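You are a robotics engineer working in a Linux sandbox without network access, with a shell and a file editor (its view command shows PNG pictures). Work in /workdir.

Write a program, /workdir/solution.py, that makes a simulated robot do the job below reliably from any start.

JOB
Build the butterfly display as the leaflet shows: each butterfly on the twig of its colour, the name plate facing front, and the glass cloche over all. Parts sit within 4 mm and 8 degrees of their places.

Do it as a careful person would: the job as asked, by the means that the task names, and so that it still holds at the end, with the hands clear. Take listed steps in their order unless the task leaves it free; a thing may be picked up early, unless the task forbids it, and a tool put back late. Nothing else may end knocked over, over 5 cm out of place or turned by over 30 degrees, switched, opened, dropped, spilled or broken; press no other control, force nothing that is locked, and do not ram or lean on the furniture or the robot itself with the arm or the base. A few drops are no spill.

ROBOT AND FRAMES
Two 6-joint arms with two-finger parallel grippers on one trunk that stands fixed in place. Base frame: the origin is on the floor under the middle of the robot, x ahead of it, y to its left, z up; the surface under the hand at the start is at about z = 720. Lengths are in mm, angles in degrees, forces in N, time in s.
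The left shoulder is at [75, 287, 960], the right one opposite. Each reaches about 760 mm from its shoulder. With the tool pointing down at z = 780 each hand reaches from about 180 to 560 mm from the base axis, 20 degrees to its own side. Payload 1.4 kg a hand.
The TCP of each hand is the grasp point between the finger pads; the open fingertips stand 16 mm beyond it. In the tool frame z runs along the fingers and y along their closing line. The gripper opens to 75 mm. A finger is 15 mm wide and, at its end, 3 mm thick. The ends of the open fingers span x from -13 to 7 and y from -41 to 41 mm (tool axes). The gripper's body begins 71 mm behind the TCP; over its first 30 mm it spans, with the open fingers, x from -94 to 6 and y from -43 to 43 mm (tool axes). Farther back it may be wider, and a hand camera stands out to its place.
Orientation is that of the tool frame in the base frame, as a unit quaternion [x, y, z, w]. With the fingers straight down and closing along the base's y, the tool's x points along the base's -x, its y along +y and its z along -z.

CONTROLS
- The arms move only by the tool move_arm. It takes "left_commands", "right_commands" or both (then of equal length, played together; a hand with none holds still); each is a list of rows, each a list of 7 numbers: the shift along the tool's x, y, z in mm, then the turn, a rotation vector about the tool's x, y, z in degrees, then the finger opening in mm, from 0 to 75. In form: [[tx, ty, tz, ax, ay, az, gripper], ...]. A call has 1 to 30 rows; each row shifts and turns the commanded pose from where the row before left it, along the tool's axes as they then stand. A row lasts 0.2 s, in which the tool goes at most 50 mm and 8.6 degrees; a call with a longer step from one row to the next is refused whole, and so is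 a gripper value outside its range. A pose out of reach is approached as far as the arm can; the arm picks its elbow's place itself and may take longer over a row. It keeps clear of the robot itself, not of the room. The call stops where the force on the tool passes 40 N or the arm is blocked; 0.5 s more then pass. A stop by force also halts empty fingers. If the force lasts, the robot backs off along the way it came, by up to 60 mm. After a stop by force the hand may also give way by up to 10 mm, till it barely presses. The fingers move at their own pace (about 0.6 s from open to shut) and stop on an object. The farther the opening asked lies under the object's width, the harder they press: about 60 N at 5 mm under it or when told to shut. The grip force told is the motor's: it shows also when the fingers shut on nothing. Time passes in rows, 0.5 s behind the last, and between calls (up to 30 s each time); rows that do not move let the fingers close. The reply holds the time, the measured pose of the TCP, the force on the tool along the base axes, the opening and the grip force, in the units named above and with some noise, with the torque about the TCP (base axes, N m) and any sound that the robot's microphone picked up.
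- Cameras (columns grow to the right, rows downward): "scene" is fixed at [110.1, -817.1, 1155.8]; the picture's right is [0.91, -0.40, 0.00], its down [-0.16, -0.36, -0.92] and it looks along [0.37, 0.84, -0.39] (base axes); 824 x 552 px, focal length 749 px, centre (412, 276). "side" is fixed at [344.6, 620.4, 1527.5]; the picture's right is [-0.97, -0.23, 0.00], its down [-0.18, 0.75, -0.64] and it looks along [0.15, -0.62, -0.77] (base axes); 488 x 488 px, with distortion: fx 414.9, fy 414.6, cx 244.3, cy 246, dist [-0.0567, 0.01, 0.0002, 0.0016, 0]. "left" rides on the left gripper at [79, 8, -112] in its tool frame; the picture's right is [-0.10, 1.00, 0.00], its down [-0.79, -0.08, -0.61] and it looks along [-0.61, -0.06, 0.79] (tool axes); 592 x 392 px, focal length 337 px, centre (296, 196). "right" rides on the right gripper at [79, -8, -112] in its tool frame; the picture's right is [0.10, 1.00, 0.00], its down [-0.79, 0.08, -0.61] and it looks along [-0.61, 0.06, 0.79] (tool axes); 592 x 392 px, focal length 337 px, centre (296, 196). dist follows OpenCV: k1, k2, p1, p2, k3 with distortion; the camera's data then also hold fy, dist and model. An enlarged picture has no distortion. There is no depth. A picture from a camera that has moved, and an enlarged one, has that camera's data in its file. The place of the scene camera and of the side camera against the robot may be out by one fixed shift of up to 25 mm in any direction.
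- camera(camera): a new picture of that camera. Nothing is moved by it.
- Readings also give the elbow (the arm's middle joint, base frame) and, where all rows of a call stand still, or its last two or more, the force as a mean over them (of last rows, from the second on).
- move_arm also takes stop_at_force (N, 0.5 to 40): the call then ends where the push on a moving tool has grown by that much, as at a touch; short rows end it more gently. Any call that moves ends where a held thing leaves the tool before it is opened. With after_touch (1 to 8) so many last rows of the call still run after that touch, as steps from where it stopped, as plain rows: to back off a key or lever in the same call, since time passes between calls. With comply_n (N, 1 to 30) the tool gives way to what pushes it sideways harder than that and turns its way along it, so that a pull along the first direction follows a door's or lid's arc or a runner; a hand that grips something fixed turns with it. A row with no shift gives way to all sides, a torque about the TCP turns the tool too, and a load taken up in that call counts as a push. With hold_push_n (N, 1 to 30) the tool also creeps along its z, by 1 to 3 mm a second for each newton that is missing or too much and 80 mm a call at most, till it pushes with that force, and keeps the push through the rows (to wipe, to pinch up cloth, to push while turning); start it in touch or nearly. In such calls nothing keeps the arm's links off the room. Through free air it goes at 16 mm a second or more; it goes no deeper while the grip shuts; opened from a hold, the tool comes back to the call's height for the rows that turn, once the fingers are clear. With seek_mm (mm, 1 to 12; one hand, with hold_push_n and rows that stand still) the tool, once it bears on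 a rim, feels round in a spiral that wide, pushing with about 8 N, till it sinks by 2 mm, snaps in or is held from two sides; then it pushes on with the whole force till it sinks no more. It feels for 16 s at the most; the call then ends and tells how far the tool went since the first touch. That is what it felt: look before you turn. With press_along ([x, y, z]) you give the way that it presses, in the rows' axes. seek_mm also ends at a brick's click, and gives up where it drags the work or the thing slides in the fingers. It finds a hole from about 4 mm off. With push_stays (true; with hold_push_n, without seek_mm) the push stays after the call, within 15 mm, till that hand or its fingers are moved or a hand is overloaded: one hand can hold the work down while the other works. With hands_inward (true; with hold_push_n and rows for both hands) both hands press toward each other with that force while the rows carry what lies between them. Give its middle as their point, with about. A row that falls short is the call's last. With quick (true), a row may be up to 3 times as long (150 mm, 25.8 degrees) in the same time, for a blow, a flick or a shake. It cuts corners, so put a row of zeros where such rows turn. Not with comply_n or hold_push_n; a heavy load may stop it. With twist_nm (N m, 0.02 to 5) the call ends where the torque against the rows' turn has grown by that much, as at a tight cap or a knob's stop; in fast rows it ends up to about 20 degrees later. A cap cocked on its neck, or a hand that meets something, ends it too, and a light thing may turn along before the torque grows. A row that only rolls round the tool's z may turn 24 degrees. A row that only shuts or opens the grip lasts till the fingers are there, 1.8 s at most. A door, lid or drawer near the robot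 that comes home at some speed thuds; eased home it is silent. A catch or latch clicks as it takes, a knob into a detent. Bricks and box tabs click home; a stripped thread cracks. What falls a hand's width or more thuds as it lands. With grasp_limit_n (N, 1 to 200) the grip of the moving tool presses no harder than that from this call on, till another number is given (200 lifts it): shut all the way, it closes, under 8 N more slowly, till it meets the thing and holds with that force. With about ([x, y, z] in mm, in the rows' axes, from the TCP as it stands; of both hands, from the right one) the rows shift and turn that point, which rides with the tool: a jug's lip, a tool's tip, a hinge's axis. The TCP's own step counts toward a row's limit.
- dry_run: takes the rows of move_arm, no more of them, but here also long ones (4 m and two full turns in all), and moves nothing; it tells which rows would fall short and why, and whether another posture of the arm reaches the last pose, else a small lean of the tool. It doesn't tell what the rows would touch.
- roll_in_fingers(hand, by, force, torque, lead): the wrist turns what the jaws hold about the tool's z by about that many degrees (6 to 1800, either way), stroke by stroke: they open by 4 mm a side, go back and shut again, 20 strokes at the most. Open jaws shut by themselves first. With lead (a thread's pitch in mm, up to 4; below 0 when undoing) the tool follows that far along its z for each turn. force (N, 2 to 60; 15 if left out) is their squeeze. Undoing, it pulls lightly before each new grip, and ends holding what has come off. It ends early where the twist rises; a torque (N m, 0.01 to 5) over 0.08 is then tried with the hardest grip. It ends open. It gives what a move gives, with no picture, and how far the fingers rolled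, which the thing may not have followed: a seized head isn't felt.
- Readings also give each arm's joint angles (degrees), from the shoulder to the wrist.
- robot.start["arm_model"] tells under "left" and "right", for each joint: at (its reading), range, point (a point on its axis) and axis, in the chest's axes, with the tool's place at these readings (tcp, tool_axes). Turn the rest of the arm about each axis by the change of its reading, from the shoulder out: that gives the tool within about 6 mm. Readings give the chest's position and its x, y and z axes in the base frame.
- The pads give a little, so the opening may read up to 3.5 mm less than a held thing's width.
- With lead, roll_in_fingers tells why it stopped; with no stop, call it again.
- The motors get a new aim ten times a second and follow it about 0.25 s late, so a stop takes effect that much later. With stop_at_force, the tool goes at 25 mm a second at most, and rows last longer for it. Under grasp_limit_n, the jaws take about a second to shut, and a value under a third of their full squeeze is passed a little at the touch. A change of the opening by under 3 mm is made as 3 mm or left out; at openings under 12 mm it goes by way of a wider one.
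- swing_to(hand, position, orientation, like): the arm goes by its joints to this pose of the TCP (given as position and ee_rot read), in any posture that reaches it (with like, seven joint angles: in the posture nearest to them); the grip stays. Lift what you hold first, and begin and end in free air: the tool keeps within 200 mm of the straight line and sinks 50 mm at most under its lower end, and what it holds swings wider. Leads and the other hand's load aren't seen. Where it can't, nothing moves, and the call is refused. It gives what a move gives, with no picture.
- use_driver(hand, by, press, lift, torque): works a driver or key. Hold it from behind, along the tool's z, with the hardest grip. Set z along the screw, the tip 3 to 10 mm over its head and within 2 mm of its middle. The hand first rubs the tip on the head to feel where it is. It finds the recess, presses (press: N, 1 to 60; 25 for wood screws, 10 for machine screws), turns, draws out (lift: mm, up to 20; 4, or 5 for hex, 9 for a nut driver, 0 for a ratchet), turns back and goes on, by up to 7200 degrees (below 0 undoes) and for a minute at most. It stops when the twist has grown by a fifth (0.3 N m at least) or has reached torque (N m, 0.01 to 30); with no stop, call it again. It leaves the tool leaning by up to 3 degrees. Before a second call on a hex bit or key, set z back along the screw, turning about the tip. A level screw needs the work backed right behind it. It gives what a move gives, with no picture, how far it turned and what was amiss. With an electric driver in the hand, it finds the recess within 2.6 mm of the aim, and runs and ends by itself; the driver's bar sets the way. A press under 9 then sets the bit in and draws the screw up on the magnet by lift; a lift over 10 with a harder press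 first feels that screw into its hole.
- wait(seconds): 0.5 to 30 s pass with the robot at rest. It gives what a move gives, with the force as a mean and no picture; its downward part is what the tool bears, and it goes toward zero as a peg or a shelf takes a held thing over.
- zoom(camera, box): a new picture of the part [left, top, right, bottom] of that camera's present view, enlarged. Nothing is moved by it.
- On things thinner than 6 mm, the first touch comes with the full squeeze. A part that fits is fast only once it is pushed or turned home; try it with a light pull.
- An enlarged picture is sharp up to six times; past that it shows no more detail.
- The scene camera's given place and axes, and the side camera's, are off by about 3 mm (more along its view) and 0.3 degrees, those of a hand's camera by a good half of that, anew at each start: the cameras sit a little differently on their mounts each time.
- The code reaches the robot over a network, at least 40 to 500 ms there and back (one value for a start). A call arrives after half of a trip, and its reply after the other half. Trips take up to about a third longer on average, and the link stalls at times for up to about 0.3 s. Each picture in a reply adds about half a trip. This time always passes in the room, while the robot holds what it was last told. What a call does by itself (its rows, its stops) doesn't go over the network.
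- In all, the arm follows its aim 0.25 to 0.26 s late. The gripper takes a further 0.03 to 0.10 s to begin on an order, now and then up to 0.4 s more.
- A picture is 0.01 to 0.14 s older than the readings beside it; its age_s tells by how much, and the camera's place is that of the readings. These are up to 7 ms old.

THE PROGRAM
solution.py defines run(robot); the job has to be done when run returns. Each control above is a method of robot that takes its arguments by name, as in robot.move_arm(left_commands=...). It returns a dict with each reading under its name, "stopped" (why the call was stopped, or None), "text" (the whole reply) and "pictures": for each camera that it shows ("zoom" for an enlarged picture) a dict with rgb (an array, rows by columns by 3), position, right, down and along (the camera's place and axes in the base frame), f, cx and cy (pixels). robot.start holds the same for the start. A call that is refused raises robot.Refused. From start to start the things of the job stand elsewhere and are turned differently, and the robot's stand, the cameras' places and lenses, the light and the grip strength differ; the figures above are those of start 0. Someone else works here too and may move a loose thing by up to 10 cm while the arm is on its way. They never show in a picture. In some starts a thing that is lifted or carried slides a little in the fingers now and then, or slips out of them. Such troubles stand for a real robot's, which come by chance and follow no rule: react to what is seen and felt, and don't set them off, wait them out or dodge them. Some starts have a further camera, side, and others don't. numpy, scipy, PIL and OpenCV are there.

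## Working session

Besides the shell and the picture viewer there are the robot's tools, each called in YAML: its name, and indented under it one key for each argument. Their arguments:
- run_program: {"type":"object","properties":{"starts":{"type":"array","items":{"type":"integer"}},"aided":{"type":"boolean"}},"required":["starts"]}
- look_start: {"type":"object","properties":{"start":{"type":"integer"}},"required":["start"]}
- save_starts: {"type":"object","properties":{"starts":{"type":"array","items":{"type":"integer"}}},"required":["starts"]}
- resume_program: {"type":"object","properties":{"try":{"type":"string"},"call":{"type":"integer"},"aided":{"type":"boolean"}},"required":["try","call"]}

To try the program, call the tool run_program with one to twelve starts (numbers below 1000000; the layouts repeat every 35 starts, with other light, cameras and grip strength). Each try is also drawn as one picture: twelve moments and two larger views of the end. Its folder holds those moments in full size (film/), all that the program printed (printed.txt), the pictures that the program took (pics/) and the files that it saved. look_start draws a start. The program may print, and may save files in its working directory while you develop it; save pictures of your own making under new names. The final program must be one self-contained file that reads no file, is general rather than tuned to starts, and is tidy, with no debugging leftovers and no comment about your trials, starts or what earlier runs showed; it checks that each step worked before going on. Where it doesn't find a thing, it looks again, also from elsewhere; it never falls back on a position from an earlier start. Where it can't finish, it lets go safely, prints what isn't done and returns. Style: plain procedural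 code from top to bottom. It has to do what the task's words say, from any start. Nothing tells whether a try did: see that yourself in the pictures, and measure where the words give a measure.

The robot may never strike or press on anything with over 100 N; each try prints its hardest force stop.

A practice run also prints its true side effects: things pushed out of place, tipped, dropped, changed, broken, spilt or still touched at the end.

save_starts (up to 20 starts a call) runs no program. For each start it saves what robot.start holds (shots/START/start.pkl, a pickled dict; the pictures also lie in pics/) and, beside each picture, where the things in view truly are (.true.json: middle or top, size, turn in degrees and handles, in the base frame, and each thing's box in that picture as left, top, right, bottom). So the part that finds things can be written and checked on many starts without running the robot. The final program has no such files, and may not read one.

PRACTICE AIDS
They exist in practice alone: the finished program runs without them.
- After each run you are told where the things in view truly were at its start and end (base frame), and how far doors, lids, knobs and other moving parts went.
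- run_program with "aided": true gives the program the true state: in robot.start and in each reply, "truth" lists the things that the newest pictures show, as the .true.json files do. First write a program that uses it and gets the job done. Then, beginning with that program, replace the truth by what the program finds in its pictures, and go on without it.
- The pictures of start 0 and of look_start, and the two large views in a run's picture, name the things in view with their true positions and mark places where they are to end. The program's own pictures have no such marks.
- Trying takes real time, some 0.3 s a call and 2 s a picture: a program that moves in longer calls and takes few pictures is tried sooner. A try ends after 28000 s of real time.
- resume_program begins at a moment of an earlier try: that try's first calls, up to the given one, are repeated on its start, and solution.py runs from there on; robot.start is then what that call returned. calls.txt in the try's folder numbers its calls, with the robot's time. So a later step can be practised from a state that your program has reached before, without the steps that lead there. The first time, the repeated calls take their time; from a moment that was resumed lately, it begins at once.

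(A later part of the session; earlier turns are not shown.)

run_program:
  starts: [2000,2001,2002,2003,2004]

```text
start 2000: the program ran to its end; ended at 1519 s after 985 calls; force stops 0; side effects: none; picture: runs/068_start2000/film.png
truly, at the start (base frame, mm): round cloche base middle [522.0, 0.0, 747.0], turned -90.0 degrees; lower branch middle [453.0, 190.0, 765.0], turned -90.0 degrees; blue butterfly middle [502.0, -260.0, 763.0], turned -90.0 degrees; orange butterfly middle [577.0, -290.0, 763.0], turned -90.0 degrees; white butterfly middle [427.0, -305.0, 763.0], turned -90.0 degrees; green butterfly middle [577.0, -140.0, 763.0], turned -90.0 degrees; upper branch middle [594.0, 180.0, 768.0], turned -90.0 degrees; yellow butterfly middle [427.0, -380.0, 763.0], turned -90.0 degrees; red butterfly middle [577.0, -215.0, 763.0], turned -90.0 degrees; pink butterfly middle [427.0, -230.0, 763.0], turned -90.0 degrees; teal butterfly middle [502.0, -335.0, 763.0], turned -90.0 degrees; purple butterfly middle [502.0, -185.0, 763.0], turned -90.0 degrees; snail shell middle [530.0, 216.0, 744.0], turned -84.0 degrees; toadstool middle [449.0, 378.0, 750.0], turned 149.0 degrees; fir cone middle [478.0, 480.0, 742.0], turned 51.0 degrees; butterfly name plate middle [382.0, 0.0, 748.0], turned -90.0 degrees
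truly, at the end (base frame, mm): round cloche base middle [522.0, 0.0, 747.0], turned -90.0 degrees; lower branch middle [542.0, 0.0, 784.0], turned -90.0 degrees; blue butterfly middle [525.0, 51.0, 816.0], turned -89.0 degrees; orange butterfly middle [525.0, -53.0, 816.0], turned -88.0 degrees; white butterfly middle [567.0, 24.0, 816.0], turned -89.0 degrees; green butterfly middle [565.0, -25.0, 816.0], turned -87.0 degrees; upper branch middle [522.0, 0.0, 837.0], turned -91.0 degrees; yellow butterfly middle [498.0, 29.0, 870.0], turned -88.0 degrees; red butterfly middle [497.0, -28.0, 870.0], turned -94.0 degrees; pink butterfly middle [548.0, 34.0, 870.0], turned -91.0 degrees; teal butterfly middle [546.0, -34.0, 870.0], turned -94.0 degrees; purple butterfly middle [526.0, -1.0, 889.0], turned -91.0 degrees; snail shell middle [489.0, 0.0, 773.0], turned -56.0 degrees; toadstool middle [488.0, 43.0, 778.0], turned 151.0 degrees; fir cone middle [488.0, -43.0, 779.0], turned 35.0 degrees; butterfly name plate middle [462.0, 0.0, 771.0], turned -90.0 degrees
green butterfly: it does not go in; trying again
orange butterfly: it does not go in; trying again
The display is complete.

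start 2001: the program ran to its end; ended at 2110 s after 1214 calls; force stops 0; side effects: none; picture: runs/068_start2001/film.png
truly, at the start (base frame, mm): round cloche base middle [522.0, 50.0, 747.0], turned -90.0 degrees; lower branch middle [480.0, 218.0, 754.0], turned 174.0 degrees; blue butterfly middle [502.0, -210.0, 763.0], turned -90.0 degrees; orange butterfly middle [577.0, -240.0, 763.0], turned -90.0 degrees; white butterfly middle [427.0, -255.0, 763.0], turned -90.0 degrees; green butterfly middle [577.0, -90.0, 763.0], turned -90.0 degrees; upper branch middle [594.0, 230.0, 768.0], turned -90.0 degrees; yellow butterfly middle [427.0, -330.0, 763.0], turned -90.0 degrees; red butterfly middle [577.0, -165.0, 763.0], turned -90.0 degrees; pink butterfly middle [427.0, -180.0, 763.0], turned -90.0 degrees; teal butterfly middle [502.0, -285.0, 763.0], turned -90.0 degrees; purple butterfly middle [502.0, -135.0, 763.0], turned -90.0 degrees; snail shell middle [371.0, 370.0, 744.0], turned -114.0 degrees; toadstool middle [464.0, 381.0, 750.0], turned -7.0 degrees; fir cone middle [453.0, 532.0, 742.0], turned -151.0 degrees; butterfly name plate middle [382.0, 50.0, 748.0], turned -90.0 degrees
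truly, at the end (base frame, mm): round cloche base middle [522.0, 50.0, 747.0], turned -90.0 degrees; lower branch middle [542.0, 50.0, 784.0], turned -91.0 degrees; blue butterfly middle [528.0, 104.0, 816.0], turned -86.0 degrees; orange butterfly middle [527.0, 0.0, 816.0], turned -87.0 degrees; white butterfly middle [567.0, 77.0, 816.0], turned -89.0 degrees; green butterfly middle [565.0, 23.0, 816.0], turned -87.0 degrees; upper branch middle [523.0, 51.0, 837.0], turned -89.0 degrees; yellow butterfly middle [497.0, 81.0, 870.0], turned -87.0 degrees; red butterfly middle [501.0, 21.0, 870.0], turned -86.0 degrees; pink butterfly middle [546.0, 84.0, 870.0], turned -90.0 degrees; teal butterfly middle [550.0, 17.0, 870.0], turned -90.0 degrees; purple butterfly middle [525.0, 51.0, 889.0], turned 91.0 degrees; snail shell middle [488.0, 50.0, 773.0], turned -137.0 degrees; toadstool middle [488.0, 93.0, 778.0], turned -9.0 degrees; fir cone middle [488.0, 7.0, 779.0], turned -148.0 degrees; butterfly name plate middle [463.0, 50.0, 771.0], turned -90.0 degrees
snail: it does not go in; trying again
snail: it does not go in; trying again
white butterfly: it has turned in the fingers; trying again
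orange butterfly: it does not go in; trying again
orange butterfly: it does not go in; trying again
purple butterfly: it has turned in the fingers; trying again
purple butterfly: it has turned in the fingers; trying again
teal butterfly: a pose is out of the right arm's reach; trying again
white butterfly: it is no longer where it was
white butterfly: the fingers did not shut on it
white butterfly: the fingers did not shut on it
white butterfly: it is no longer where it was
white butterfly: no grip reaches both the part and its seat
white butterfly: the left hand finds no place to look from
white butterfly: it is no longer where it was
white butterfly: no grip reaches both the part and its seat
white butterfly: it is no longer where it was
white butterfly: no grip reaches both the part and its seat
white butterfly: it is no longer where it was
Stopped: the white butterfly would not go into its place.
Not done: white butterfly, cloche.

start 2002: the program ran to its end; ended at 1580 s after 912 calls; force stops 0; side effects: none; picture: runs/068_start2002/film.png
truly, at the start (base frame, mm): round cloche base middle [419.0, -159.0, 747.0], turned -90.0 degrees; lower branch middle [350.0, 31.0, 765.0], turned -90.0 degrees; blue butterfly middle [400.0, -419.0, 763.0], turned -90.0 degrees; orange butterfly middle [476.0, -449.0, 763.0], turned -90.0 degrees; white butterfly middle [326.0, -464.0, 763.0], turned -90.0 degrees; green butterfly middle [475.0, -299.0, 763.0], turned -90.0 degrees; upper branch middle [439.0, 47.0, 764.0], turned 122.0 degrees; yellow butterfly middle [326.0, -539.0, 763.0], turned -90.0 degrees; red butterfly middle [475.0, -374.0, 763.0], turned -90.0 degrees; pink butterfly middle [325.0, -389.0, 763.0], turned -90.0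 degrees; teal butterfly middle [401.0, -494.0, 763.0], turned -90.0 degrees; purple butterfly middle [400.0, -344.0, 763.0], turned -90.0 degrees; snail shell middle [342.0, 322.0, 735.0], turned -71.0 degrees; toadstool middle [280.0, 246.0, 750.0], turned -147.0 degrees; fir cone middle [275.0, 128.0, 751.0], turned -44.0 degrees; butterfly name plate middle [279.0, -159.0, 748.0], turned -90.0 degrees
truly, at the end (base frame, mm): round cloche base middle [419.0, -159.0, 747.0], turned -90.0 degrees; lower branch middle [440.0, -159.0, 784.0], turned -90.0 degrees; blue butterfly middle [424.0, -108.0, 816.0], turned -94.0 degrees; orange butterfly middle [423.0, -212.0, 816.0], turned -90.0 degrees; white butterfly middle [465.0, -134.0, 816.0], turned -92.0 degrees; green butterfly middle [465.0, -186.0, 816.0], turned -91.0 degrees; upper branch middle [421.0, -159.0, 837.0], turned -90.0 degrees; yellow butterfly middle [399.0, -129.0, 870.0], turned -93.0 degrees; red butterfly middle [398.0, -189.0, 870.0], turned -90.0 degrees; pink butterfly middle [444.0, -126.0, 870.0], turned -91.0 degrees; teal butterfly middle [446.0, -191.0, 870.0], turned -91.0 degrees; purple butterfly middle [424.0, -158.0, 889.0], turned -90.0 degrees; snail shell middle [385.0, -158.0, 773.0], turned -72.0 degrees; toadstool middle [386.0, -116.0, 778.0], turned 143.0 degrees; fir cone middle [385.0, -202.0, 779.0], turned -22.0 degrees; butterfly name plate middle [360.0, -159.0, 771.0], turned -90.0 degrees
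orange butterfly: it does not go in; trying again
The display is complete.

start 2003: the program ran to its end; ended at 1487 s after 900 calls; force stops 0; side effects: none; picture: runs/068_start2003/film.png
truly, at the start (base frame, mm): round cloche base middle [464.0, -59.0, 747.0], turned -89.0 degrees; lower branch middle [269.0, 116.0, 741.0], turned 113.0 degrees; blue butterfly middle [447.0, -319.0, 763.0], turned -89.0 degrees; orange butterfly middle [523.0, -348.0, 763.0], turned -89.0 degrees; white butterfly middle [373.0, -365.0, 763.0], turned -89.0 degrees; green butterfly middle [521.0, -198.0, 763.0], turned -89.0 degrees; upper branch middle [503.0, 124.0, 764.0], turned 131.0 degrees; yellow butterfly middle [374.0, -440.0, 763.0], turned -89.0 degrees; red butterfly middle [522.0, -273.0, 763.0], turned -89.0 degrees; pink butterfly middle [372.0, -290.0, 763.0], turned -89.0 degrees; teal butterfly middle [449.0, -394.0, 763.0], turned -89.0 degrees; purple butterfly middle [446.0, -244.0, 763.0], turned -89.0 degrees; snail shell middle [406.0, 284.0, 744.0], turned 8.0 degrees; toadstool middle [464.0, 411.0, 741.0], turned 143.0 degrees; fir cone middle [362.0, 417.0, 742.0], turned 171.0 degrees; butterfly name plate middle [324.0, -61.0, 748.0], turned -89.0 degrees
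truly, at the end (base frame, mm): round cloche base middle [464.0, -59.0, 747.0], turned -89.0 degrees; lower branch middle [483.0, -59.0, 784.0], turned -90.0 degrees; blue butterfly middle [466.0, -6.0, 816.0], turned -89.0 degrees; orange butterfly middle [467.0, -111.0, 816.0], turned -90.0 degrees; white butterfly middle [506.0, -33.0, 816.0], turned -90.0 degrees; green butterfly middle [509.0, -83.0, 816.0], turned -89.0 degrees; upper branch middle [465.0, -59.0, 837.0], turned -90.0 degrees; yellow butterfly middle [440.0, -31.0, 870.0], turned -88.0 degrees; red butterfly middle [441.0, -88.0, 870.0], turned -90.0 degrees; pink butterfly middle [487.0, -24.0, 870.0], turned -90.0 degrees; teal butterfly middle [491.0, -93.0, 870.0], turned -90.0 degrees; purple butterfly middle [466.0, -60.0, 889.0], turned -90.0 degrees; snail shell middle [429.0, -59.0, 773.0], turned -13.0 degrees; toadstool middle [429.0, -16.0, 778.0], turned 165.0 degrees; fir cone middle [430.0, -102.0, 779.0], turned 123.0 degrees; butterfly name plate middle [404.0, -59.0, 771.0], turned -89.0 degrees
blue butterfly: it does not go in; trying again
The display is complete.

start 2004: the program ran to its end; ended at 1562 s after 1016 calls; force stops 0; side effects: none; picture: runs/068_start2004/film.png
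truly, at the start (base frame, mm): round cloche base middle [431.0, -158.0, 747.0], turned -90.0 degrees; lower branch middle [362.0, 32.0, 765.0], turned -90.0 degrees; blue butterfly middle [410.0, -418.0, 763.0], turned -90.0 degrees; orange butterfly middle [485.0, -448.0, 763.0], turned -90.0 degrees; white butterfly middle [335.0, -463.0, 763.0], turned -90.0 degrees; green butterfly middle [485.0, -298.0, 763.0], turned -90.0 degrees; upper branch middle [470.0, 27.0, 764.0], turned -90.0 degrees; yellow butterfly middle [335.0, -538.0, 763.0], turned -90.0 degrees; red butterfly middle [485.0, -373.0, 763.0], turned -90.0 degrees; pink butterfly middle [335.0, -388.0, 763.0], turned -90.0 degrees; teal butterfly middle [410.0, -493.0, 763.0], turned -90.0 degrees; purple butterfly middle [410.0, -343.0, 763.0], turned -90.0 degrees; snail shell middle [340.0, 325.0, 735.0], turned 58.0 degrees; toadstool middle [369.0, 148.0, 750.0], turned -90.0 degrees; fir cone middle [299.0, 275.0, 751.0], turned 70.0 degrees; butterfly name plate middle [291.0, -158.0, 748.0], turned -90.0 degrees
truly, at the end (base frame, mm): round cloche base middle [431.0, -158.0, 747.0], turned -90.0 degrees; lower branch middle [451.0, -158.0, 784.0], turned -90.0 degrees; blue butterfly middle [434.0, -108.0, 816.0], turned -90.0 degrees; orange butterfly middle [436.0, -210.0, 816.0], turned -91.0 degrees; white butterfly middle [474.0, -132.0, 816.0], turned -91.0 degrees; green butterfly middle [474.0, -183.0, 816.0], turned -90.0 degrees; upper branch middle [432.0, -158.0, 837.0], turned -91.0 degrees; yellow butterfly middle [408.0, -130.0, 870.0], turned -91.0 degrees; red butterfly middle [407.0, -189.0, 870.0], turned -90.0 degrees; pink butterfly middle [456.0, -125.0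, 870.0], turned -90.0 degrees; teal butterfly middle [457.0, -191.0, 870.0], turned -90.0 degrees; purple butterfly middle [436.0, -159.0, 889.0], turned -90.0 degrees; snail shell middle [397.0, -159.0, 773.0], turned -65.0 degrees; toadstool middle [397.0, -115.0, 778.0], turned -130.0 degrees; fir cone middle [396.0, -202.0, 779.0], turned -41.0 degrees; butterfly name plate middle [371.0, -158.0, 771.0], turned -90.0 degrees
red butterfly: the upper branch is not seen where it was; trying again
The display is complete.
```

```bash
cd /workdir; ls runs/068_start2001 | head; ls runs/068_start2001/pics | wc -l; ls runs/068_start2001/pics | tail -6; tail -5 runs/068_start2001/calls.txt | cut -c1-200; cat mont.py
```

```text
calls.txt
film
film.png
pics
printed.txt
solution.py
888
993_zoom.json
993_zoom.png
995_zoom.json
995_zoom.png
996_zoom.json
996_zoom.png
1210 2087.0 s zoom
1211 2102.2 s move_arm
1212 2102.4 s zoom
1213 2105.7 s move_arm
1214 2110.2 s move_arm
import sys,cv2,numpy as np
def mont(files,out,cols=3,w=None):
    ims=[cv2.imread(f) if isinstance(f,str) else f for f in files]
    if w: ims=[cv2.resize(i,(w,int(i.shape[0]*w/i.shape[1])),interpolation=cv2.INTER_AREA if i.shape[1]>w else cv2.INTER_CUBIC) for i in ims]
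    H=max(i.shape[0] for i in ims);W=max(i.shape[1] for i in ims)
    rows=(len(ims)+cols-1)//cols
    o=np.zeros((rows*H,cols*W,3),np.uint8)
    for k,i in enumerate(ims):
        o[k//cols*H:k//cols*H+i.shape[0],k%cols*W:k%cols*W+i.shape[1]]=i
        if isinstance(files[k],str):
            lab=files[k].replace('/pics','').replace('.png','').split('/')[-2:]
            cv2.putText(o,'/'.join(lab),(k%cols*W+3,k//cols*H+14),0,0.45,(0,255,255),1)
    cv2.imwrite(out,o)
if __name__=='__main__':
    mont(sys.argv[4:],sys.argv[1],int(sys.argv[2]),int(sys.argv[3]) or None)
```

```bash
cd /workdir && cat src/c_vision.py
```

```text
# ------------------------------------------------------------------ vision

# hue, half width of hue, least and most saturation, least and most brightness
COLOURS = {
    "moss": (76, 18, 0.40, 0.85, 0.15, 0.9), "green": (115, 22, 0.45, 1, 0.15, 1),
    "teal": (175, 20, 0.40, 1, 0.12, 1), "blue": (227, 16, 0.50, 1, 0.15, 1),
    "purple": (273, 18, 0.38, 1, 0.12, 1), "pink": (340, 14, 0.25, 0.62, 0.3, 1),
    "red": (4, 10, 0.64, 1, 0.15, 1), "orange": (25, 7, 0.74, 1, 0.33, 1),
    "yellow": (47, 8, 0.62, 1, 0.25, 1), "gold": (43, 7, 0.57, 0.9, 0.2, 0.85),
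    "olive": (42, 10, 0.45, 0.8, 0.12, 0.6), "brown": (24, 5, 0.53, 0.88, 0.08, 0.48),
    "bark": (27, 7, 0.33, 0.62, 0.1, 0.55), "twig": (27, 7, 0.33, 0.62, 0.1, 0.55),
    "wood": (31, 6, 0.38, 0.7, 0.25, 1), "white": (30, 180, 0, 0.17, 0.35, 1),
    "stem": (35, 25, 0.08, 0.42, 0.2, 1), "pin": (30, 180, 0, 0.4, 0.1, 1),
    "shell": (43, 6, 0.62, 0.9, 0.25, 1), "mahogany": (16, 8, 0.4, 0.85, 0.08, 0.6),
    "wing": (30, 180, 0, 0.45, 0, 0.5), "scales": (23, 6, 0.4, 0.9, 0.03, 0.72),
    "black": (30, 180, 0, 1, 0, 0.2), "finger": (30, 180, 0, 0.35, 0, 0.35),
    "sheen": (30, 180, 0, 0.12, 0, 0.6), "peg": (39, 7, 0.33, 0.72, 0.2, 1),
}
MOSS_RGB, ROOM_RGB = np.array([0.37, 0.42, 0.215]), np.array([0.39, 0.36, 0.295])
DIMMEST, OVEREXPOSED = 0.04, 245
# how bright a pixel with none to three overexposed channels may truly be; colours that still count when too bright
MOST_GLARE, SUNLIT = (0, 1.4, 2.4, 0), ("brown", "gold", "scales")
# how far from the expected outline edges are sought, round by round
NEAR, FAR = (2.5, 1.5, 0.8, 0.6), (8, 6, 4, 2.5, 1.5, 0.8)


def picture_from(shot, pose, point, balance, fingers, other_arm):
    """A picture with its camera's pose, its pixels per mm at a point, its glare and what blocks its view.

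    The fingers' pieces are placed in the camera's frame, the other arm's in the table frame.
    """
    rgb = cv2.GaussianBlur(shot["rgb"].astype(np.float32), (0, 0), 0.8)
    glare = np.nonzero(rgb.max(axis=2) > OVEREXPOSED)
    return dict(log=np.log(rgb * np.float32(balance / 255) + DIMMEST), glare=glare, clipped=rgb[glare] > OVEREXPOSED,
                pose=pose, f=shot["f"], centre=np.array([shot["cx"], shot["cy"]]) - 0.5,
                scale=shot["f"] / norm(point - pose[:3, 3]), fingers=fingers, other_arm=other_arm, maps={})


def project(picture, points):
    local = (points - picture["pose"][:3, 3]) @ picture["pose"][:3, :3]
    return local[..., :2] / np.maximum(local[..., 2:], 1) * picture["f"] + picture["centre"]


def rays(picture, pixels):
    flat = (np.asarray(pixels) - picture["centre"]) / picture["f"]
    return unit(np.c_[flat, np.ones(len(flat))] @ picture["pose"][:3, :3].T)


def inside(picture, pixels, border=2):
    size = np.array(picture["log"].shape[1::-1])
    return ((pixels > border) & (pixels < size - 1 - border)).all(axis=-1)


def sample(image, pixels):
    """The image's values at an array of rows by columns of pixel positions."""
    return cv2.remap(image, pixels.astype(np.float32), None, cv2.INTER_LINEAR,
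                     borderMode=cv2.BORDER_REPLICATE)


def brush(picture, size):
    """A round kernel about size mm across."""
    return cv2.getStructuringElement(cv2.MORPH_ELLIPSE, (int(size * picture["scale"] / 2) * 2 + 3,) * 2)


def rim_lines(picture):
    """Thin lines that are greener than what lies beside them, as the edge of the glass is."""
    green = cv2.GaussianBlur(picture["log"][..., 1] - picture["log"][..., 0], (0, 0), 0.8)
    return np.tanh(np.maximum(cv2.morphologyEx(green, cv2.MORPH_TOPHAT, brush(picture, 7)) - 0.025, 0) / 0.08)


def mottled(picture, image):
    """The broad and mottled patches of an image, with their gaps and their deep shadows filled."""
    shade, size = np.uint8(np.clip(picture["log"][..., 0] * 70 + 230, 0, 255)), len(brush(picture, 4))
    mottle = cv2.blur(np.float32(cv2.absdiff(shade, cv2.medianBlur(shade, size)).clip(0, 6)), (size, size))
    warmth = cv2.blur(picture["log"][..., 0] - picture["log"][..., 2], brush(picture, 1.5).shape)
    shadows = np.clip((90 - np.float32(shade)) / 20, 0, 1) * np.clip(warmth / 0.06 - 1, 0, 1)
    image = cv2.morphologyEx(np.maximum(image, shadows), cv2.MORPH_CLOSE, brush(picture, 0.6))
    image *= np.clip(mottle - 1.3, 0, 1)
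    return cv2.morphologyEx(image, cv2.MORPH_OPEN, brush(picture, 3))


def without_glare(picture, colour):
    """The picture's colours, with overexposed channels raised to what they would be on a thing of this colour."""
    rgb, glare, clipped = np.exp(picture["log"]) - DIMMEST, picture["glare"], picture["clipped"]
    hue, _, pale, deep, _, _ = COLOURS[colour]
    shade = cv2.cvtColor(np.float32([[(hue, (pale + deep) / 2, 1)]]), cv2.COLOR_HSV2RGB)[0, 0]
    light = np.minimum(rgb[glare][:, shade.argmin()] / shade.min(), np.take(MOST_GLARE, clipped.sum(axis=1)))
    rgb[glare] = np.maximum(rgb[glare], clipped * np.outer(light, shade))
    return rgb


def colour_map(picture, colour, blur=0):
    """For each pixel, from 0 to 255, how well it matches a colour; the latest maps are kept."""
    maps = picture["maps"]
    if (colour, blur) in maps:
        image = maps.pop((colour, blur))
    elif blur:
        image = cv2.blur(colour_map(picture, colour), (2 * blur + 1, 2 * blur + 1))
    elif colour == "rim":
        image = np.uint8(255 * rim_lines(picture))
    else:
        hue, saturation, value = cv2.split(cv2.cvtColor(without_glare(picture, colour), cv2.COLOR_RGB2HSV))
        middle, width, pale, deep, dark, bright = COLOURS[colour]
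        misses = [(np.abs(wrap(hue - middle)) - width) / (0.5 * width), (pale - saturation) / 0.08,
                  (saturation - deep) / 0.08, (dark - value) / 0.07,
                  np.minimum((np.minimum(value, 1) - bright) / 0.12, 0.55 if colour in SUNLIT else 1)]
        image = np.clip(1 - np.max(misses, axis=0), 0, 1)
        image = np.uint8(255 * (mottled(picture, image) if colour == "scales" else image))
    if len(maps) > 18:
        del maps[next(iter(maps))]
    maps[colour, blur] = image
    return image


def likeness(picture, colour, pixels, blur=0):
    """From 0 to 1, how well the picture matches a colour at these pixels."""
    return sample(colour_map(picture, colour, blur), pixels) / 255


def patch_likeness(picture, colour, points, size):
    """From 0 to 1, how well the picture matches a colour over squares, size mm across, round these points."""
    sums = cv2.integral(colour_map(picture, colour), sdepth=cv2.CV_64F)
    halves = size / 2 * picture["f"] / norm(points - picture["pose"][:3, 3])
    signs = np.array([(1, 1), (-1, -1), (1, -1), (-1, 1)])
    corners = sample(sums, project(picture, points) + 0.5 + signs[:, None] * halves[:, None])
    return signs.prod(axis=1) @ corners / (255 * 4 * halves ** 2)


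def hidden(eye, points, blockers):
    """Which points cannot be seen from the eye because of (piece, pose) blockers."""
    blocked = np.zeros(len(points), bool)
    balls = np.array([pose @ piece["middle"] for piece, pose in blockers]).reshape(-1, 4)[:, :3] - eye
    sizes = np.array([piece["size"] for piece, _ in blockers])
    along = unit(points - eye) @ balls.T
    crossed = (norm(balls) ** 2 - along ** 2 < sizes ** 2) & (along - sizes < norm(points - eye)[:, None])
    for index in np.flatnonzero(crossed.any(axis=0)):
        (piece, pose), near = blockers[index], np.flatnonzero(crossed[:, index] & ~blocked)
        normals = piece["planes"][:, :3] @ pose[:3, :3].T
        offsets = piece["planes"][:, 3] + 0.25 - normals @ pose[:3, 3]
        start, end = points[near] @ normals.T + offsets, normals @ eye + offsets
        share = start / (start - end + 1e-9)
        enters = np.where(start > 0, np.where(end > 0, 2, share), 0).max(axis=1)
        leaves = np.where((start <= 0) & (end > 0), share, 1).min(axis=1)
        blocked[near] = enters < leaves
    return blocked


def unseen(picture, points, blockers):
    """Which points lie behind the blockers or the robot's hands in a picture."""
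    fingers = [(piece, picture["pose"] @ place) for piece, place in picture["fingers"]]
    return hidden(picture["pose"][:3, 3], points, [*blockers, *fingers, *picture["other_arm"]])


def outline(picture, name, pose, blockers):
    """The visible silhouette samples of a shape's pieces: place, tangent, outward, piece."""
    model, eye = SHAPES[name], picture["pose"][:3, 3]
    edges, owners = model["edges"], model["edges_owner"]
    view = apply(inv(pose), eye) - edges[:, :3]
    first, second = np.sum(edges[:, 6:9] * view, axis=1), np.sum(edges[:, 9:] * view, axis=1)
    edge_on = (model["colours"][owners] == "wing") & (np.abs(unit(view)[:, 0]) < 0.035)
    keep = np.flatnonzero((first * second < 0) & np.isfinite(model["rough"][owners]) & ~edge_on)
    keep = keep[inside(picture, project(picture, apply(pose, edges[keep, :3])))]
    keep = keep[~unseen(picture, apply(pose, edges[keep, :3]), placed_pieces(name, pose) + blockers)]
    outward = edges[keep, 6:9] * np.abs(second[keep, None]) + edges[keep, 9:] * np.abs(first[keep, None])
    return edges[keep, :3], edges[keep, 3:6], unit(outward), owners[keep]


def find_edges(picture, points, tangents, outward, colours, reach):
    """Searches across each silhouette sample, reach mm each way, for the edge in the picture.

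    Gives the normals of the planes through the eye and those edges, and their strengths.
    """
    eye, pixels = picture["pose"][:3, 3], project(picture, points)
    across = np.cross(tangents, points - eye)
    across = unit(across * np.sign(np.sum(across * outward, axis=1))[:, None])
    normals = unit(project(picture, points + 0.05 * across) - pixels)
    spans = np.clip(reach * picture["f"] / norm(points - eye), 2, 40)[:, None]
    steps = np.arange(-int(spans.max()) - 4, int(spans.max()) + 5)
    line = pixels[:, None] + steps[:, None] * normals[:, None]
    profile = sample(picture["log"], line)
    change = profile[:, 4:-2] - profile[:, 2:-4]
    grey = change.mean(axis=2)
    contrast = np.hypot(grey, 1.5 * norm(change - grey[..., None]))
    strength = np.zeros_like(contrast)
    for colour in set(colours):
        rows = colours == colour
        if colour == "hole":
            contrast[rows] = np.maximum(grey[rows], 0)
            match = 1.0
        elif colour == "rim":
            contrast[rows] = likeness(picture, colour, line[rows], 1)[:, 3:-3] / 3
            match = 1.0
        elif colour == "knob":
            contrast[rows] = 2 * np.maximum(change[rows, :, 0] - change[rows, :, 1], 0)
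            match = 1.0
        elif colour == "scales":
            like = likeness(picture, colour, line[rows], int(picture["scale"] / 2) + 1)
            contrast[rows] = np.maximum(like[:, :-6] - like[:, 6:], 0) ** 2
            match = 1.0
        else:
            like = likeness(picture, colour, line[rows])
            like = np.maximum(like, 0.4 * likeness(picture, "sheen", line[rows])) if colour == "black" else like
            match = (0.2 + 0.8 * np.maximum(like[:, :-6], like[:, 1:-5])) * (1 - 0.6 * like[:, 6:])
        strength[rows] = match * contrast[rows] / (contrast[rows] + 0.15)
    before, at, after = contrast[:, :-2], contrast[:, 1:-1], contrast[:, 2:]
    strength = strength[:, 1:-1] * ((at >= before) & (at > after))
    strength *= np.abs(steps[4:-4]) <= spans
    best = np.arange(len(points)), (strength * (1 - 0.4 * (steps[4:-4] / spans) ** 2)).argmax(axis=1)
    fine = (before - after)[best] / np.minimum(2 * (before - 2 * at + after)[best], -1e-6)
    found = pixels + (steps[4:-4][best[1]] + np.clip(fine, -0.5, 0.5))[:, None] * normals
    planes = unit(np.cross(rays(picture, found), tangents))
    return planes, strength[best] * inside(picture, found)


def moved(pose, step, centre):
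    """The pose shifted and turned about a centre; step holds mm and degrees, table axes."""
    rotation = turn(step[..., 3:])
    return frame(rotation, centre - (rotation @ centre[..., None])[..., 0] + step[..., :3]) @ pose


def fit_edges(pictures, name, pose, doubt, blockers=(), reaches=NEAR, slack=(0.7, 0.12)):
    """Fits a thing's pose within its doubt, and the cameras' within their slack, to the edges seen.

    Doubt and slack are in mm and degrees. Gives the pose, the share of its outline
    that was found, the pictures with their new camera poses and the information matrix.
    """
    model, views = SHAPES[name], [dict(picture) for picture in pictures]
    prior = np.concatenate([np.repeat(each, 6 // len(each)) for each in [doubt] + [slack] * len(views)]) ** -2.0
    total = np.zeros(len(prior))
    for index, reach in enumerate(reaches):
        if index % 2 == 0:
            outlines = [outline(view, name, pose, list(blockers)) for view in views]
        found = {}
        for k, (view, (points, tangents, outward, owners)) in enumerate(zip(views, outlines), 1):
            if len(points) > 3:
                planes, strength = find_edges(view, apply(pose, points), tangents @ pose[:3, :3].T,
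                                              outward @ pose[:3, :3].T, model["colours"][owners],
                                              reach + model["rough"][owners])
                found[k] = points, planes @ view["pose"][:3, :3], strength, owners
        for _ in range(3):
            centres = [apply(pose, model["middle"])] + [view["pose"][:3, 3] for view in views]
            matrix, vector, (good, count) = np.diag(prior), prior * total, np.zeros((2, len(views)))
            for k, (points, planes, strength, owners) in found.items():
                points, planes = apply(pose, points), planes @ views[k - 1]["pose"][:3, :3].T
                misses = np.sum(planes * (points - centres[k]), axis=1)
                grain = 0.2 + model["rough"][owners] + 0.5 * norm(centres[0] - centres[k]) / views[k - 1]["f"]
                weights = strength / (1 + (misses / np.maximum(0.3 * reach, 0.6 * grain)) ** 2) / grain ** 2
                slopes = np.zeros((len(points), len(prior)))
                for mover, sign in ((0, 1), (k, -1)):
                    slopes[:, 6 * mover:6 * mover + 6] = sign * np.c_[
                        planes, np.radians(np.cross(points - centres[mover], planes))]
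                matrix, vector = matrix + slopes.T * weights @ slopes, vector + slopes.T @ (weights * misses)
                good[k - 1], count[k - 1] = np.sum((strength > 0.15) & (np.abs(misses) < 1.5 * grain)), len(points)
            steps = -np.linalg.solve(matrix, vector).reshape(-1, 6)
            total += steps.ravel()
            pose = moved(pose, steps[0], centres[0])
            for view, step, centre in zip(views, steps[1:], centres[1:]):
                view["pose"] = moved(view["pose"], step, centre)
    return dict(pose=pose, pictures=views, information=matrix, support=good.sum() / (count.sum() + 10),
                found=good, sought=count)


RANDOM = np.random.default_rng(0)
UNTELLING = (None, "hole", "pin", "twig", "wing", "knob")
FAINT = ("stem", "wood", "peg", "olive", "black")


def telling_spots(name):
    """Skin samples, about as many of each piece with a telling colour: place, normal, weight.

    An ornament also has spots round its body, which count against that colour.
    """
    model, chosen = SHAPES[name], []
    for index, piece in enumerate(model["pieces"]):
        if piece["colour"] not in UNTELLING:
            own = RANDOM.permutation(np.flatnonzero(model["skin_owner"] == index))
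            chosen += list(own[:100 if index == 0 else 25 if piece["colour"] in FAINT else 50])
    spots, colours = np.c_[model["skin"][chosen], np.ones(len(chosen))], model["colours"][model["skin_owner"][chosen]]
    halo = spots[:100 * (name in RINGS)] * (1, 1, 1, 1, 1, 1, -1)
    halo[:, :3] += 2.5 * halo[:, 3:6]
    return np.r_[spots, halo], np.r_[colours, colours[:len(halo)]]


SPOTS = {name: telling_spots(name) for name in SHAPES}
SPOTS["cloche"] = np.c_[ring(81.75, 0.5, sides=150), np.tile((0, 0, 1, 1), (150, 1))], np.full(150, "rim")


def spots_in_sight(picture, name, pose, blockers):
    """The spots that are in sight, and some beside the outline that count against a colour."""
    (spots, colours), eye = SPOTS[name], picture["pose"][:3, 3]
    seen = ~unseen(picture, apply(pose, spots[:, :3]), placed_pieces(name, pose) + blockers) & (spots[:, 6] > 0)
    points, _, outward, owners = outline(picture, name, pose, blockers)
    shades, view = SHAPES[name]["colours"][owners], unit(apply(inv(pose), eye) - points)
    outward = unit(outward - view * np.sum(outward * view, axis=1)[:, None])
    halo = RANDOM.permutation(np.flatnonzero(~np.isin(shades, [*UNTELLING[1:], "rim"])))[:seen.sum() // 3]
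    return (np.r_[spots[seen], np.c_[points + 2 * outward, outward, -np.ones(len(view))][halo]],
            np.r_[colours[seen], shades[halo]])


def colour_tallies(pictures, spot_sets, poses, blur):
    """For each colour and pose, how many spots agree with the pictures and how many are seen."""
    tallies, axes = {}, np.swapaxes(poses[:, :3, :3], 1, 2)
    for picture, (spots, colours) in zip(pictures, spot_sets):
        points = spots[:, :3] @ axes + poses[:, None, :3, 3]
        view, pixels = picture["pose"][:3, 3] - points, project(picture, points)
        facing = np.einsum("...i,...i", unit(view), spots[:, 3:6] @ axes)
        facing = np.where(spots[:, 6] > 0, 3 * facing, 2 - 5 * np.abs(facing))
        weights = spots[:, 6] * np.clip(facing, 0, 1) * inside(picture, pixels)
        size = int(blur * picture["f"] / norm(picture["pose"][:3, 3] - poses[0, :3, 3]))
        for colour in set(colours):
            rows = colours == colour
            agreed = likeness(picture, colour, pixels[:, rows], size) * weights[:, rows]
            counts = np.array([agreed, np.maximum(weights[:, rows], 0)]).sum(axis=2)
            tallies[colour] = tallies.get(colour, 0) + counts
    return tallies


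def colour_scores(pictures, spot_sets, poses, blur):
    """For each pose, up to 1, how well the colours in the pictures agree with the spots."""
    agreed, seen = sum(colour_tallies(pictures, spot_sets, poses, blur).values(), np.zeros((2, len(poses))))
    return agreed / (seen + 8)


def search(pictures, name, seeds, doubt, blockers=None, rounds=7, count=400):
    """Improves poses by trial: copies the best ones with ever smaller random changes.

    doubt gives the first changes in mm and degrees. With blockers the seeds lie
    close together, and only what is in sight at the first counts. Gives pose and score.
    """
    spot_sets = [SPOTS[name] if blockers is None else spots_in_sight(picture, name, seeds[0], blockers)
                 for picture in pictures]
    poses, spread = np.asarray(seeds), np.repeat(doubt, 6 // len(doubt))
    middle = np.r_[SHAPES[name]["middle"], 1]
    for index in range(rounds + 1):
        scores = colour_scores(pictures, spot_sets, poses, 2.0 if index < 4 else 0.7)
        if blockers is not None:
            strays = np.c_[((poses - seeds[0]) @ middle)[:, :3], turn_of(poses @ inv(seeds[0]))]
            scores -= 0.006 * norm(strays / spread) ** 2
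        best = poses[np.argsort(-scores)[:count // 16]]
        parents = best[RANDOM.integers(len(best), size=count)]
        steps = RANDOM.normal(size=(count, 6)) * spread * 0.7 ** index
        poses = np.concatenate([best, moved(parents, steps, (parents @ middle)[:, :3])])
    return best[0], scores.max()
```

```bash
cd /workdir && ls runs/068_start2001/pics | grep png | sed 's/_.*//' | sort -n | tr '\n' ' ' | cut -c900-2200; cat runs/068_start2001/pics/995_zoom.json; echo; cat src/e_looking.py
```

```text
 674 676 677 681 682 686 689 692 694 697 699 701 703 705 707 718 719 721 722 728 729 731 732 736 737 740 742 748 751 764 765 770 771 776 777 781 782 786 787 789 791 793 796 807 808 813 814 816 817 825 826 828 829 833 834 836 838 842 845 855 856 863 864 866 867 872 873 875 876 883 885 888 890 901 902 907 908 913 914 919 920 923 924 927 928 933 934 938 939 943 944 946 948 950 952 962 963 969 970 977 978 982 983 992 993 995 996 1000 1001 1004 1006 1009 1011 1024 1025 1029 1030 1035 1036 1038 1039 1043 1044 1048 1050 1053 1055 1058 1060 1063 1067 1069 1072 1074 1083 1085 1087 1090 1104 1106 1108 1110 1112 1114 1116 1118 1120 1122 1124 1126 1129 1131 1134 1137 1139 1141 1143 1145 1147 1149 1151 1153 1155 1157 1159 1161 1163 1167 1169 1172 1174 1176 1178 1180 1182 1184 1186 1188 1190 1192 1194 1196 1198 1200 1202 1204 1206 1208 1211 1213 1215 1218 1221 1223 1225 1227 1229 1231 1233 1235 1237 1239 1241 1243 1245 1247 1249 1252 1257 1260 1262 1264 1266 1268 1270 1272 1274 1276 1278 
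{"position": [544.2, 11.4, 1007.4], "right": [0.9945, 0.0979, 0.0371], "down": [0.0944, -0.9919, 0.0849], "along": [0.0452, -0.0808, -0.9957], "f": 510.8, "cx": 303.2, "cy": 244.1, "age_s": 0.016}


# ----------------------------------------------------------------- looking

def photograph(cell, arm, point, radius):
    """A picture by this hand's camera, enlarged to a ball round a point."""
    local = apply(inv(tool_of(arm) @ arm["camera"]), point)
    half = np.clip(radius * arm["f"] / max(local[2], 1) / arm["size"][1], 1 / 12, 0.5) * arm["size"]
    middle = np.clip(arm["centre"] + arm["f"] * local[:2] / max(local[2], 1), half, arm["size"] - half)
    reply = cell["robot"].zoom(camera=arm["hand"], box=[*map(float, middle - half), *map(float, middle + half)])
    shot = reply["pictures"]["zoom"]
    joints = joints_for(arm["hand"], camera_of(shot) @ inv(arm["lens"]))
    fingers = [(piece, inv(arm["camera"]) @ place) for piece, place in hand_pieces(arm["width"])[:8]]
    other = other_arm(cell, arm)
    picture = picture_from(shot, true_tool(arm, joints) @ arm["camera"], point, arm["balance"], fingers,
                           arm_pieces(other, other["joints"], other["width"]))
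    return dict(picture, joints=joints, play=arm["play"])


def standing_pieces(cell, without=()):
    """The pieces of all things at rest that can hide something."""
    return [piece for name, pose in cell["poses"].items() if name not in without
            for piece in placed_pieces(name, pose)]


def viewpoints(arm, point, distances, pitches):
    """Reachable joint angles that show a point beyond the fingertips, with the camera's places."""
    yaw, pitch, distance = (grid.ravel() for grid in
                            np.meshgrid(np.arange(-120, 121, 12.0), pitches, distances))
    tools = pointing(yaw, pitch)
    cameras = tools @ arm["camera"]
    eyes = point - distance[:, None] * (cameras[:, :3, :3] @ unit(np.array([0, -0.3, 1])))
    tools[:, :3, 3] = eyes - cameras[:, :3, 3]
    joints = rough_joints(arm, tools)
    reachable = joint_room(joints) > 4
    return joints[reachable], eyes[reachable]


def go_to_best(cell, arm, joints, costs, gap=25):
    """Travels to the cheapest of these postures that is clear; tells whether there was one.

    The hand rather keeps well away from the glass, which may have been moved.
    """
    other = other_arm(cell, arm)
    if "cloche" in cell["poses"]:
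        tools = inv(cell["poses"]["cloche"]) @ true_tool(arm, joints)
        corners = HAND_CORNERS @ np.swapaxes(tools[:, :3, :3], 1, 2) + tools[:, None, :3, 3]
        inside_by = np.minimum(190 - norm(corners[..., :2]), 225 - corners[..., 2]).max(axis=1)
        costs = costs + np.interp(inside_by, (0, 10, 100), (0, 10, 30))
    cloud = obstacles(cell, arm, other_at=other["joints"] if other["holds"] else REST)
    clear = (goal for goal in joints[np.argsort(costs)] if clearance(carried_pieces(arm, goal), cloud, gap) >= gap)
    return any(try_travel(cell, arm, goal) for goal in itertools.islice(clear, 8))


def look_at(cell, arm, point, radius, count, distances, side=np.zeros(3)):
    """Pictures of a ball round a point, from directions that differ well and lie toward a side."""
    pictures, other = [], other_arm(cell, arm)
    if norm(tool_of(other)[:2, 3] - point[:2]) < 300:
        stand_back(cell, other)
    joints, eyes = viewpoints(arm, point, distances, (-8, 4, 14, 24, 34))
    blind = hidden(point, eyes, [(piece, pose) for piece, pose in standing_pieces(cell)
                                 if depth_in(piece, apply(inv(pose), [point]))[0] < -3])
    for _ in range(count):
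        costs = (np.abs(joints - arm["joints"]).max(axis=1) / 8 + norm(eyes - point) / 12 + 25 * blind
                 - 70 * np.minimum(unit(eyes - point) @ side, 0.6))
        for picture in pictures:
            apart = np.degrees(np.arccos(np.clip(unit(eyes - point) @ unit(picture["pose"][:3, 3] - point), -1, 1)))
            costs += np.maximum(40 - apart, 0) ** 2 / 20
        if not go_to_best(cell, arm, joints, costs):
            raise Trouble("the %s hand finds no place to look from" % arm["hand"])
        pictures.append(photograph(cell, arm, point, radius))
    return pictures


def blobs(picture, colour, least):
    """Rays to the patches of a colour, largest first, with their areas in square radians."""
    mask = (colour_map(picture, colour, 1) > 127).astype(np.uint8)
    _, _, stats, middles = cv2.connectedComponentsWithStats(mask)
    areas = stats[1:, cv2.CC_STAT_AREA] / picture["f"] ** 2
    order = [index for index in np.argsort(-areas) if areas[index] > least]
    return rays(picture, middles[1:][order]), areas[order]


def sight_base(picture, guess, doubt):
    """The base's pose in one picture, with the weights of its six values; None if unsure."""
    for _ in range(3):
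        pose = search([picture], "base", [guess], doubt, [])[0]
        pose = fit_edges([picture], "base", pose, (20, 10), reaches=(5, 4, 3, 2))["pose"]
        turns = pose @ spin(2, np.arange(0, 360, 1.5))
        pose = turns[colour_scores([picture], [SPOTS["base"]], turns, 2).argmax()]
        fit = fit_edges([picture], "base", pose, (20, 10), reaches=(4, 3, 2.5, 1.5, 1, 0.7), slack=(0.4, 0.04))
        if fit["support"] > 0.72:
            return fit["pose"], np.linalg.cholesky(inv(inv(fit["information"])[:6, :6])).T
    return None


def find_base(cell):
    """Looks over the table for the moss and makes the base's frame the table frame."""
    for point, hand in itertools.product(((490, -50, 0), (430, 100, 0), (520, -200, 0)), HANDS[::-1]):
        arm, point = cell["arms"][hand], np.array(point, float)
        joints, _ = viewpoints(arm, point, (360, 390), (4, 16))
        travel(cell, arm, joints[np.abs(joints - REST).max(axis=1).argmin()])
        picture = photograph(cell, arm, point, 190)
        eye = picture["pose"][:3, 3]
        for ray in blobs(picture, "moss", 0.01)[0][:3]:
            middle = eye - ray * eye[2] / ray[2]
            sighting = sight_base(photograph(cell, arm, middle, 100), shift(middle), (12, 2))
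            if sighting:
                base = shift(sighting[0][:2, 3].tolist() + [0]) @ spin(2, heading(sighting[0][:, 0]))
                for each in cell["arms"].values():
                    each["mount"] = inv(base) @ each["mount"]
                cell["poses"].update(base=np.eye(4), tray=np.eye(4))
                return
        travel(cell, arm, REST)
    raise Trouble("the base was not found")


def fit_arm(arm, start, sightings, pictures):
    """Fits an arm's mounting, joint offsets, camera and lead to sightings of the base and of its fingertips."""
    shoulder, middle, tips = shift(SHOULDER[arm["hand"]]), SHAPES["base"]["middle"], SHAPES["fingertips"]["middle"]
    joints, play, seen, weights = map(np.array, zip(*sightings))
    views = [dict(picture, pose=arm["lens"], fingers=[], other_arm=[]) for picture in pictures]
    fingers = fit_edges(views, "fingertips", np.eye(4), (4, 0.01), reaches=FAR + (0.6, 0.6), slack=(0.05, 0.01))
    tips_seen = apply(inv(arm["lens"]) @ fingers["pose"], tips)
    tip_weights = (fingers["support"] > 0.4) / np.array([0.3, 0.3, 0.7])
    doubts = np.r_[np.repeat([25, 2, 1.5, 2.5, 1.5, 0.2], 3), 4, 4]

    def tuned(values):
        return dict(mount=start @ shoulder @ twist(values[:6]) @ inv(shoulder), offsets=values[6:12],
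                    camera=arm["lens"] @ twist(values[12:18]), lead=values[18:] + values[9:11] * (4.2, -1.5))

    def residuals(values):
        trial = dict(arm, play=play, **tuned(values))
        bases = true_tool(trial, joints) @ trial["camera"] @ seen
        errors = np.c_[bases[:, :3, :3] @ middle + bases[:, :3, 3] - middle, turn_of(bases)]
        return np.r_[(weights @ errors[..., None]).ravel(), values / doubts,
                     (apply(inv(trial["camera"]), tips) - tips_seen) * tip_weights]

    arm.update(tuned(least_squares(residuals, np.zeros(20), 7, 2.5)))


def calibrate(cell, arm):
    """Learns an arm's errors and its camera's colour cast from pictures of the base in ten postures.

    Tells whether the base stayed in sight.
    """
    start, sightings, pictures, greens, misses = arm["mount"], [], [], [], 0
    while len(sightings) < 10:
        if misses > 3 or len(pictures) > 20:
            return False
        early = len(sightings) < 2
        joints, _ = viewpoints(arm, np.zeros(3), (330, 400) if early else (250, 320, 400), (-8, 4, 16, 28, 38))
        tips = true_tool(arm, joints)[:, 2, 3]
        costs = np.abs(joints - arm["joints"]).max(axis=1) / 8 + 1000 * (tips < (150 if early else 100))
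        if pictures:
            costs -= np.min([norm((joints - each["joints"]) * (2, 1, 1, 1, 1, 0.5)) for each in pictures], axis=0)
        any(go_to_best(cell, arm, joints, costs, gap) for gap in ((50, 35, 25) if early else (25,)))
        picture = photograph(cell, arm, np.zeros(3), 130 if early else 95)
        sighting = sight_base(picture, np.eye(4), (15, 2) if len(sightings) < 3 else (5, 1))
        pictures.append(picture)
        misses = 0 if sighting else misses + 1
        if sighting:
            sightings.append((picture["joints"], picture["play"], inv(picture["pose"]) @ sighting[0], sighting[1]))
            fit_arm(arm, start, sightings, pictures)
            moss = project(picture, apply(sighting[0], ring(55, 0)))
            greens.append(np.exp(np.median(sample(picture["log"], moss[None])[0], axis=0)) - DIMMEST)
    arm["balance"] = arm["balance"] * MOSS_RGB / np.median(greens, axis=0)
    stand_back(cell, arm)
    return True
```

```bash
cd /workdir && P=runs/068_start2001/pics; python3 mont.py v/a.png 4 400 $(for n in 1053 1055 1058 1060 1063 1067 1069 1072 1074 1083 1085 1087 1090 1104 1106 1108; do echo $P/${n}_zoom.png; done)
```

```text
(no output)
```

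View /workdir/v/a.png

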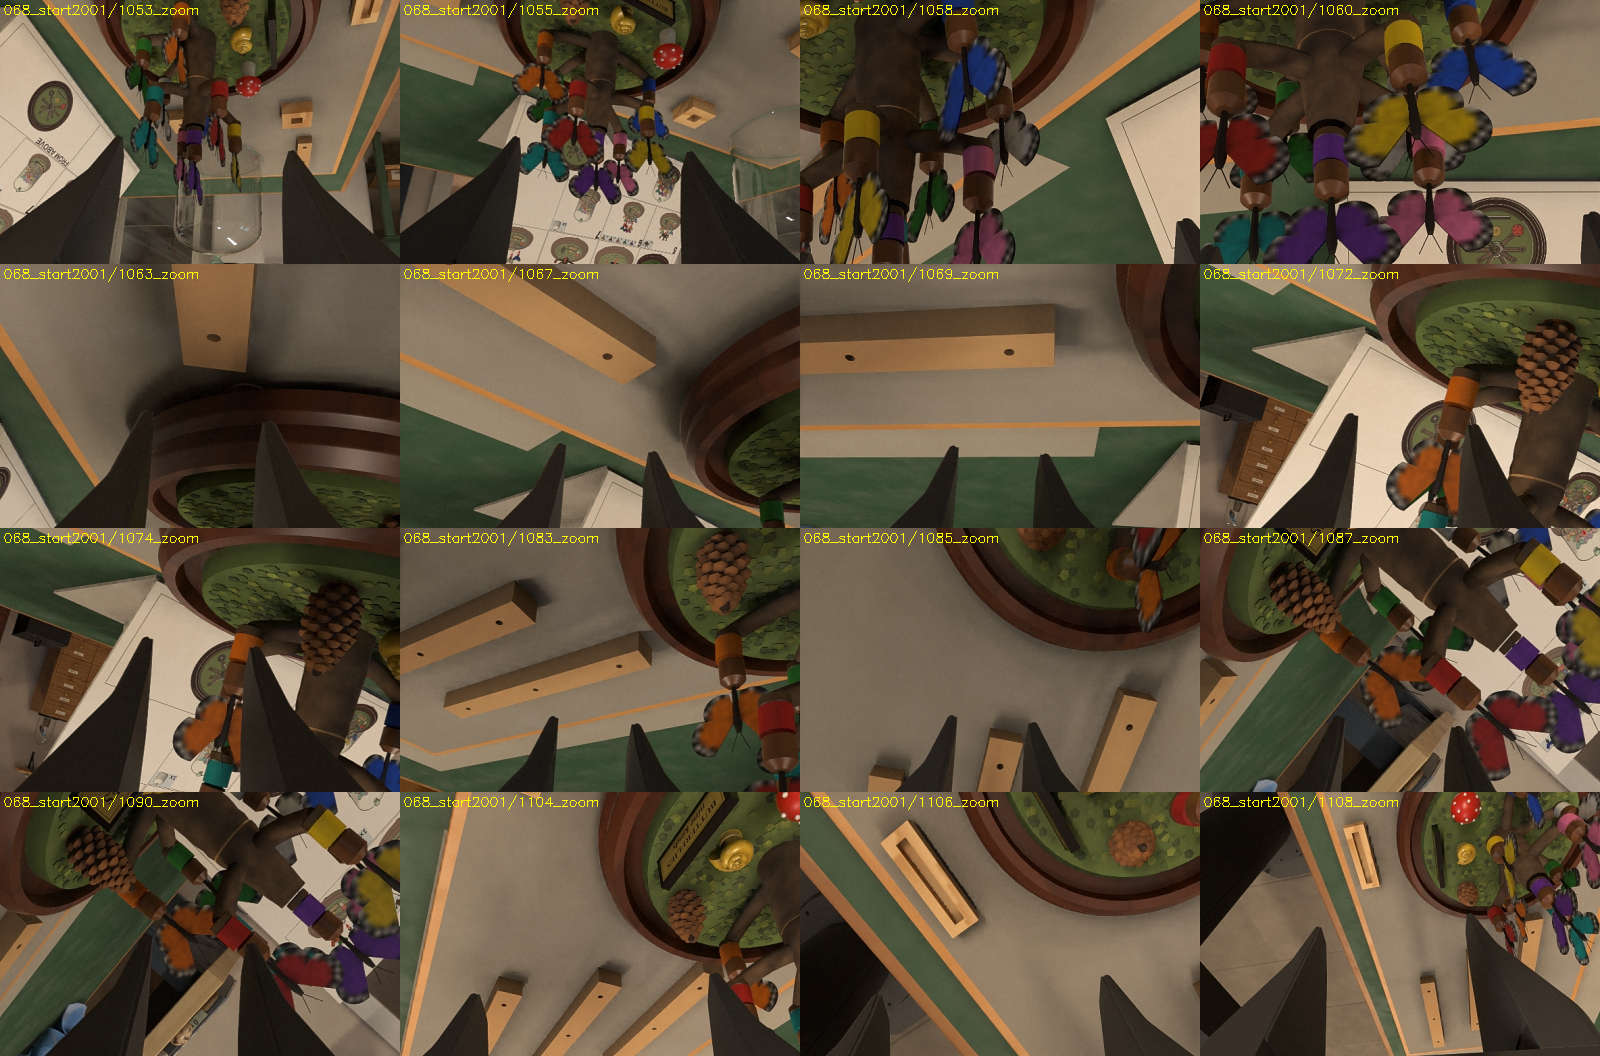

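```bash
cd /workdir && P=runs/068_start2001/pics; python3 mont.py v/a.png 6 290 $(for n in 883 885 888 890 901 902 907 908 913 914 919 920 923 924 927 928 933 934 938 939 943 944 946 948; do echo $P/${n}_zoom.png; done)
```

```text
(no output)
```

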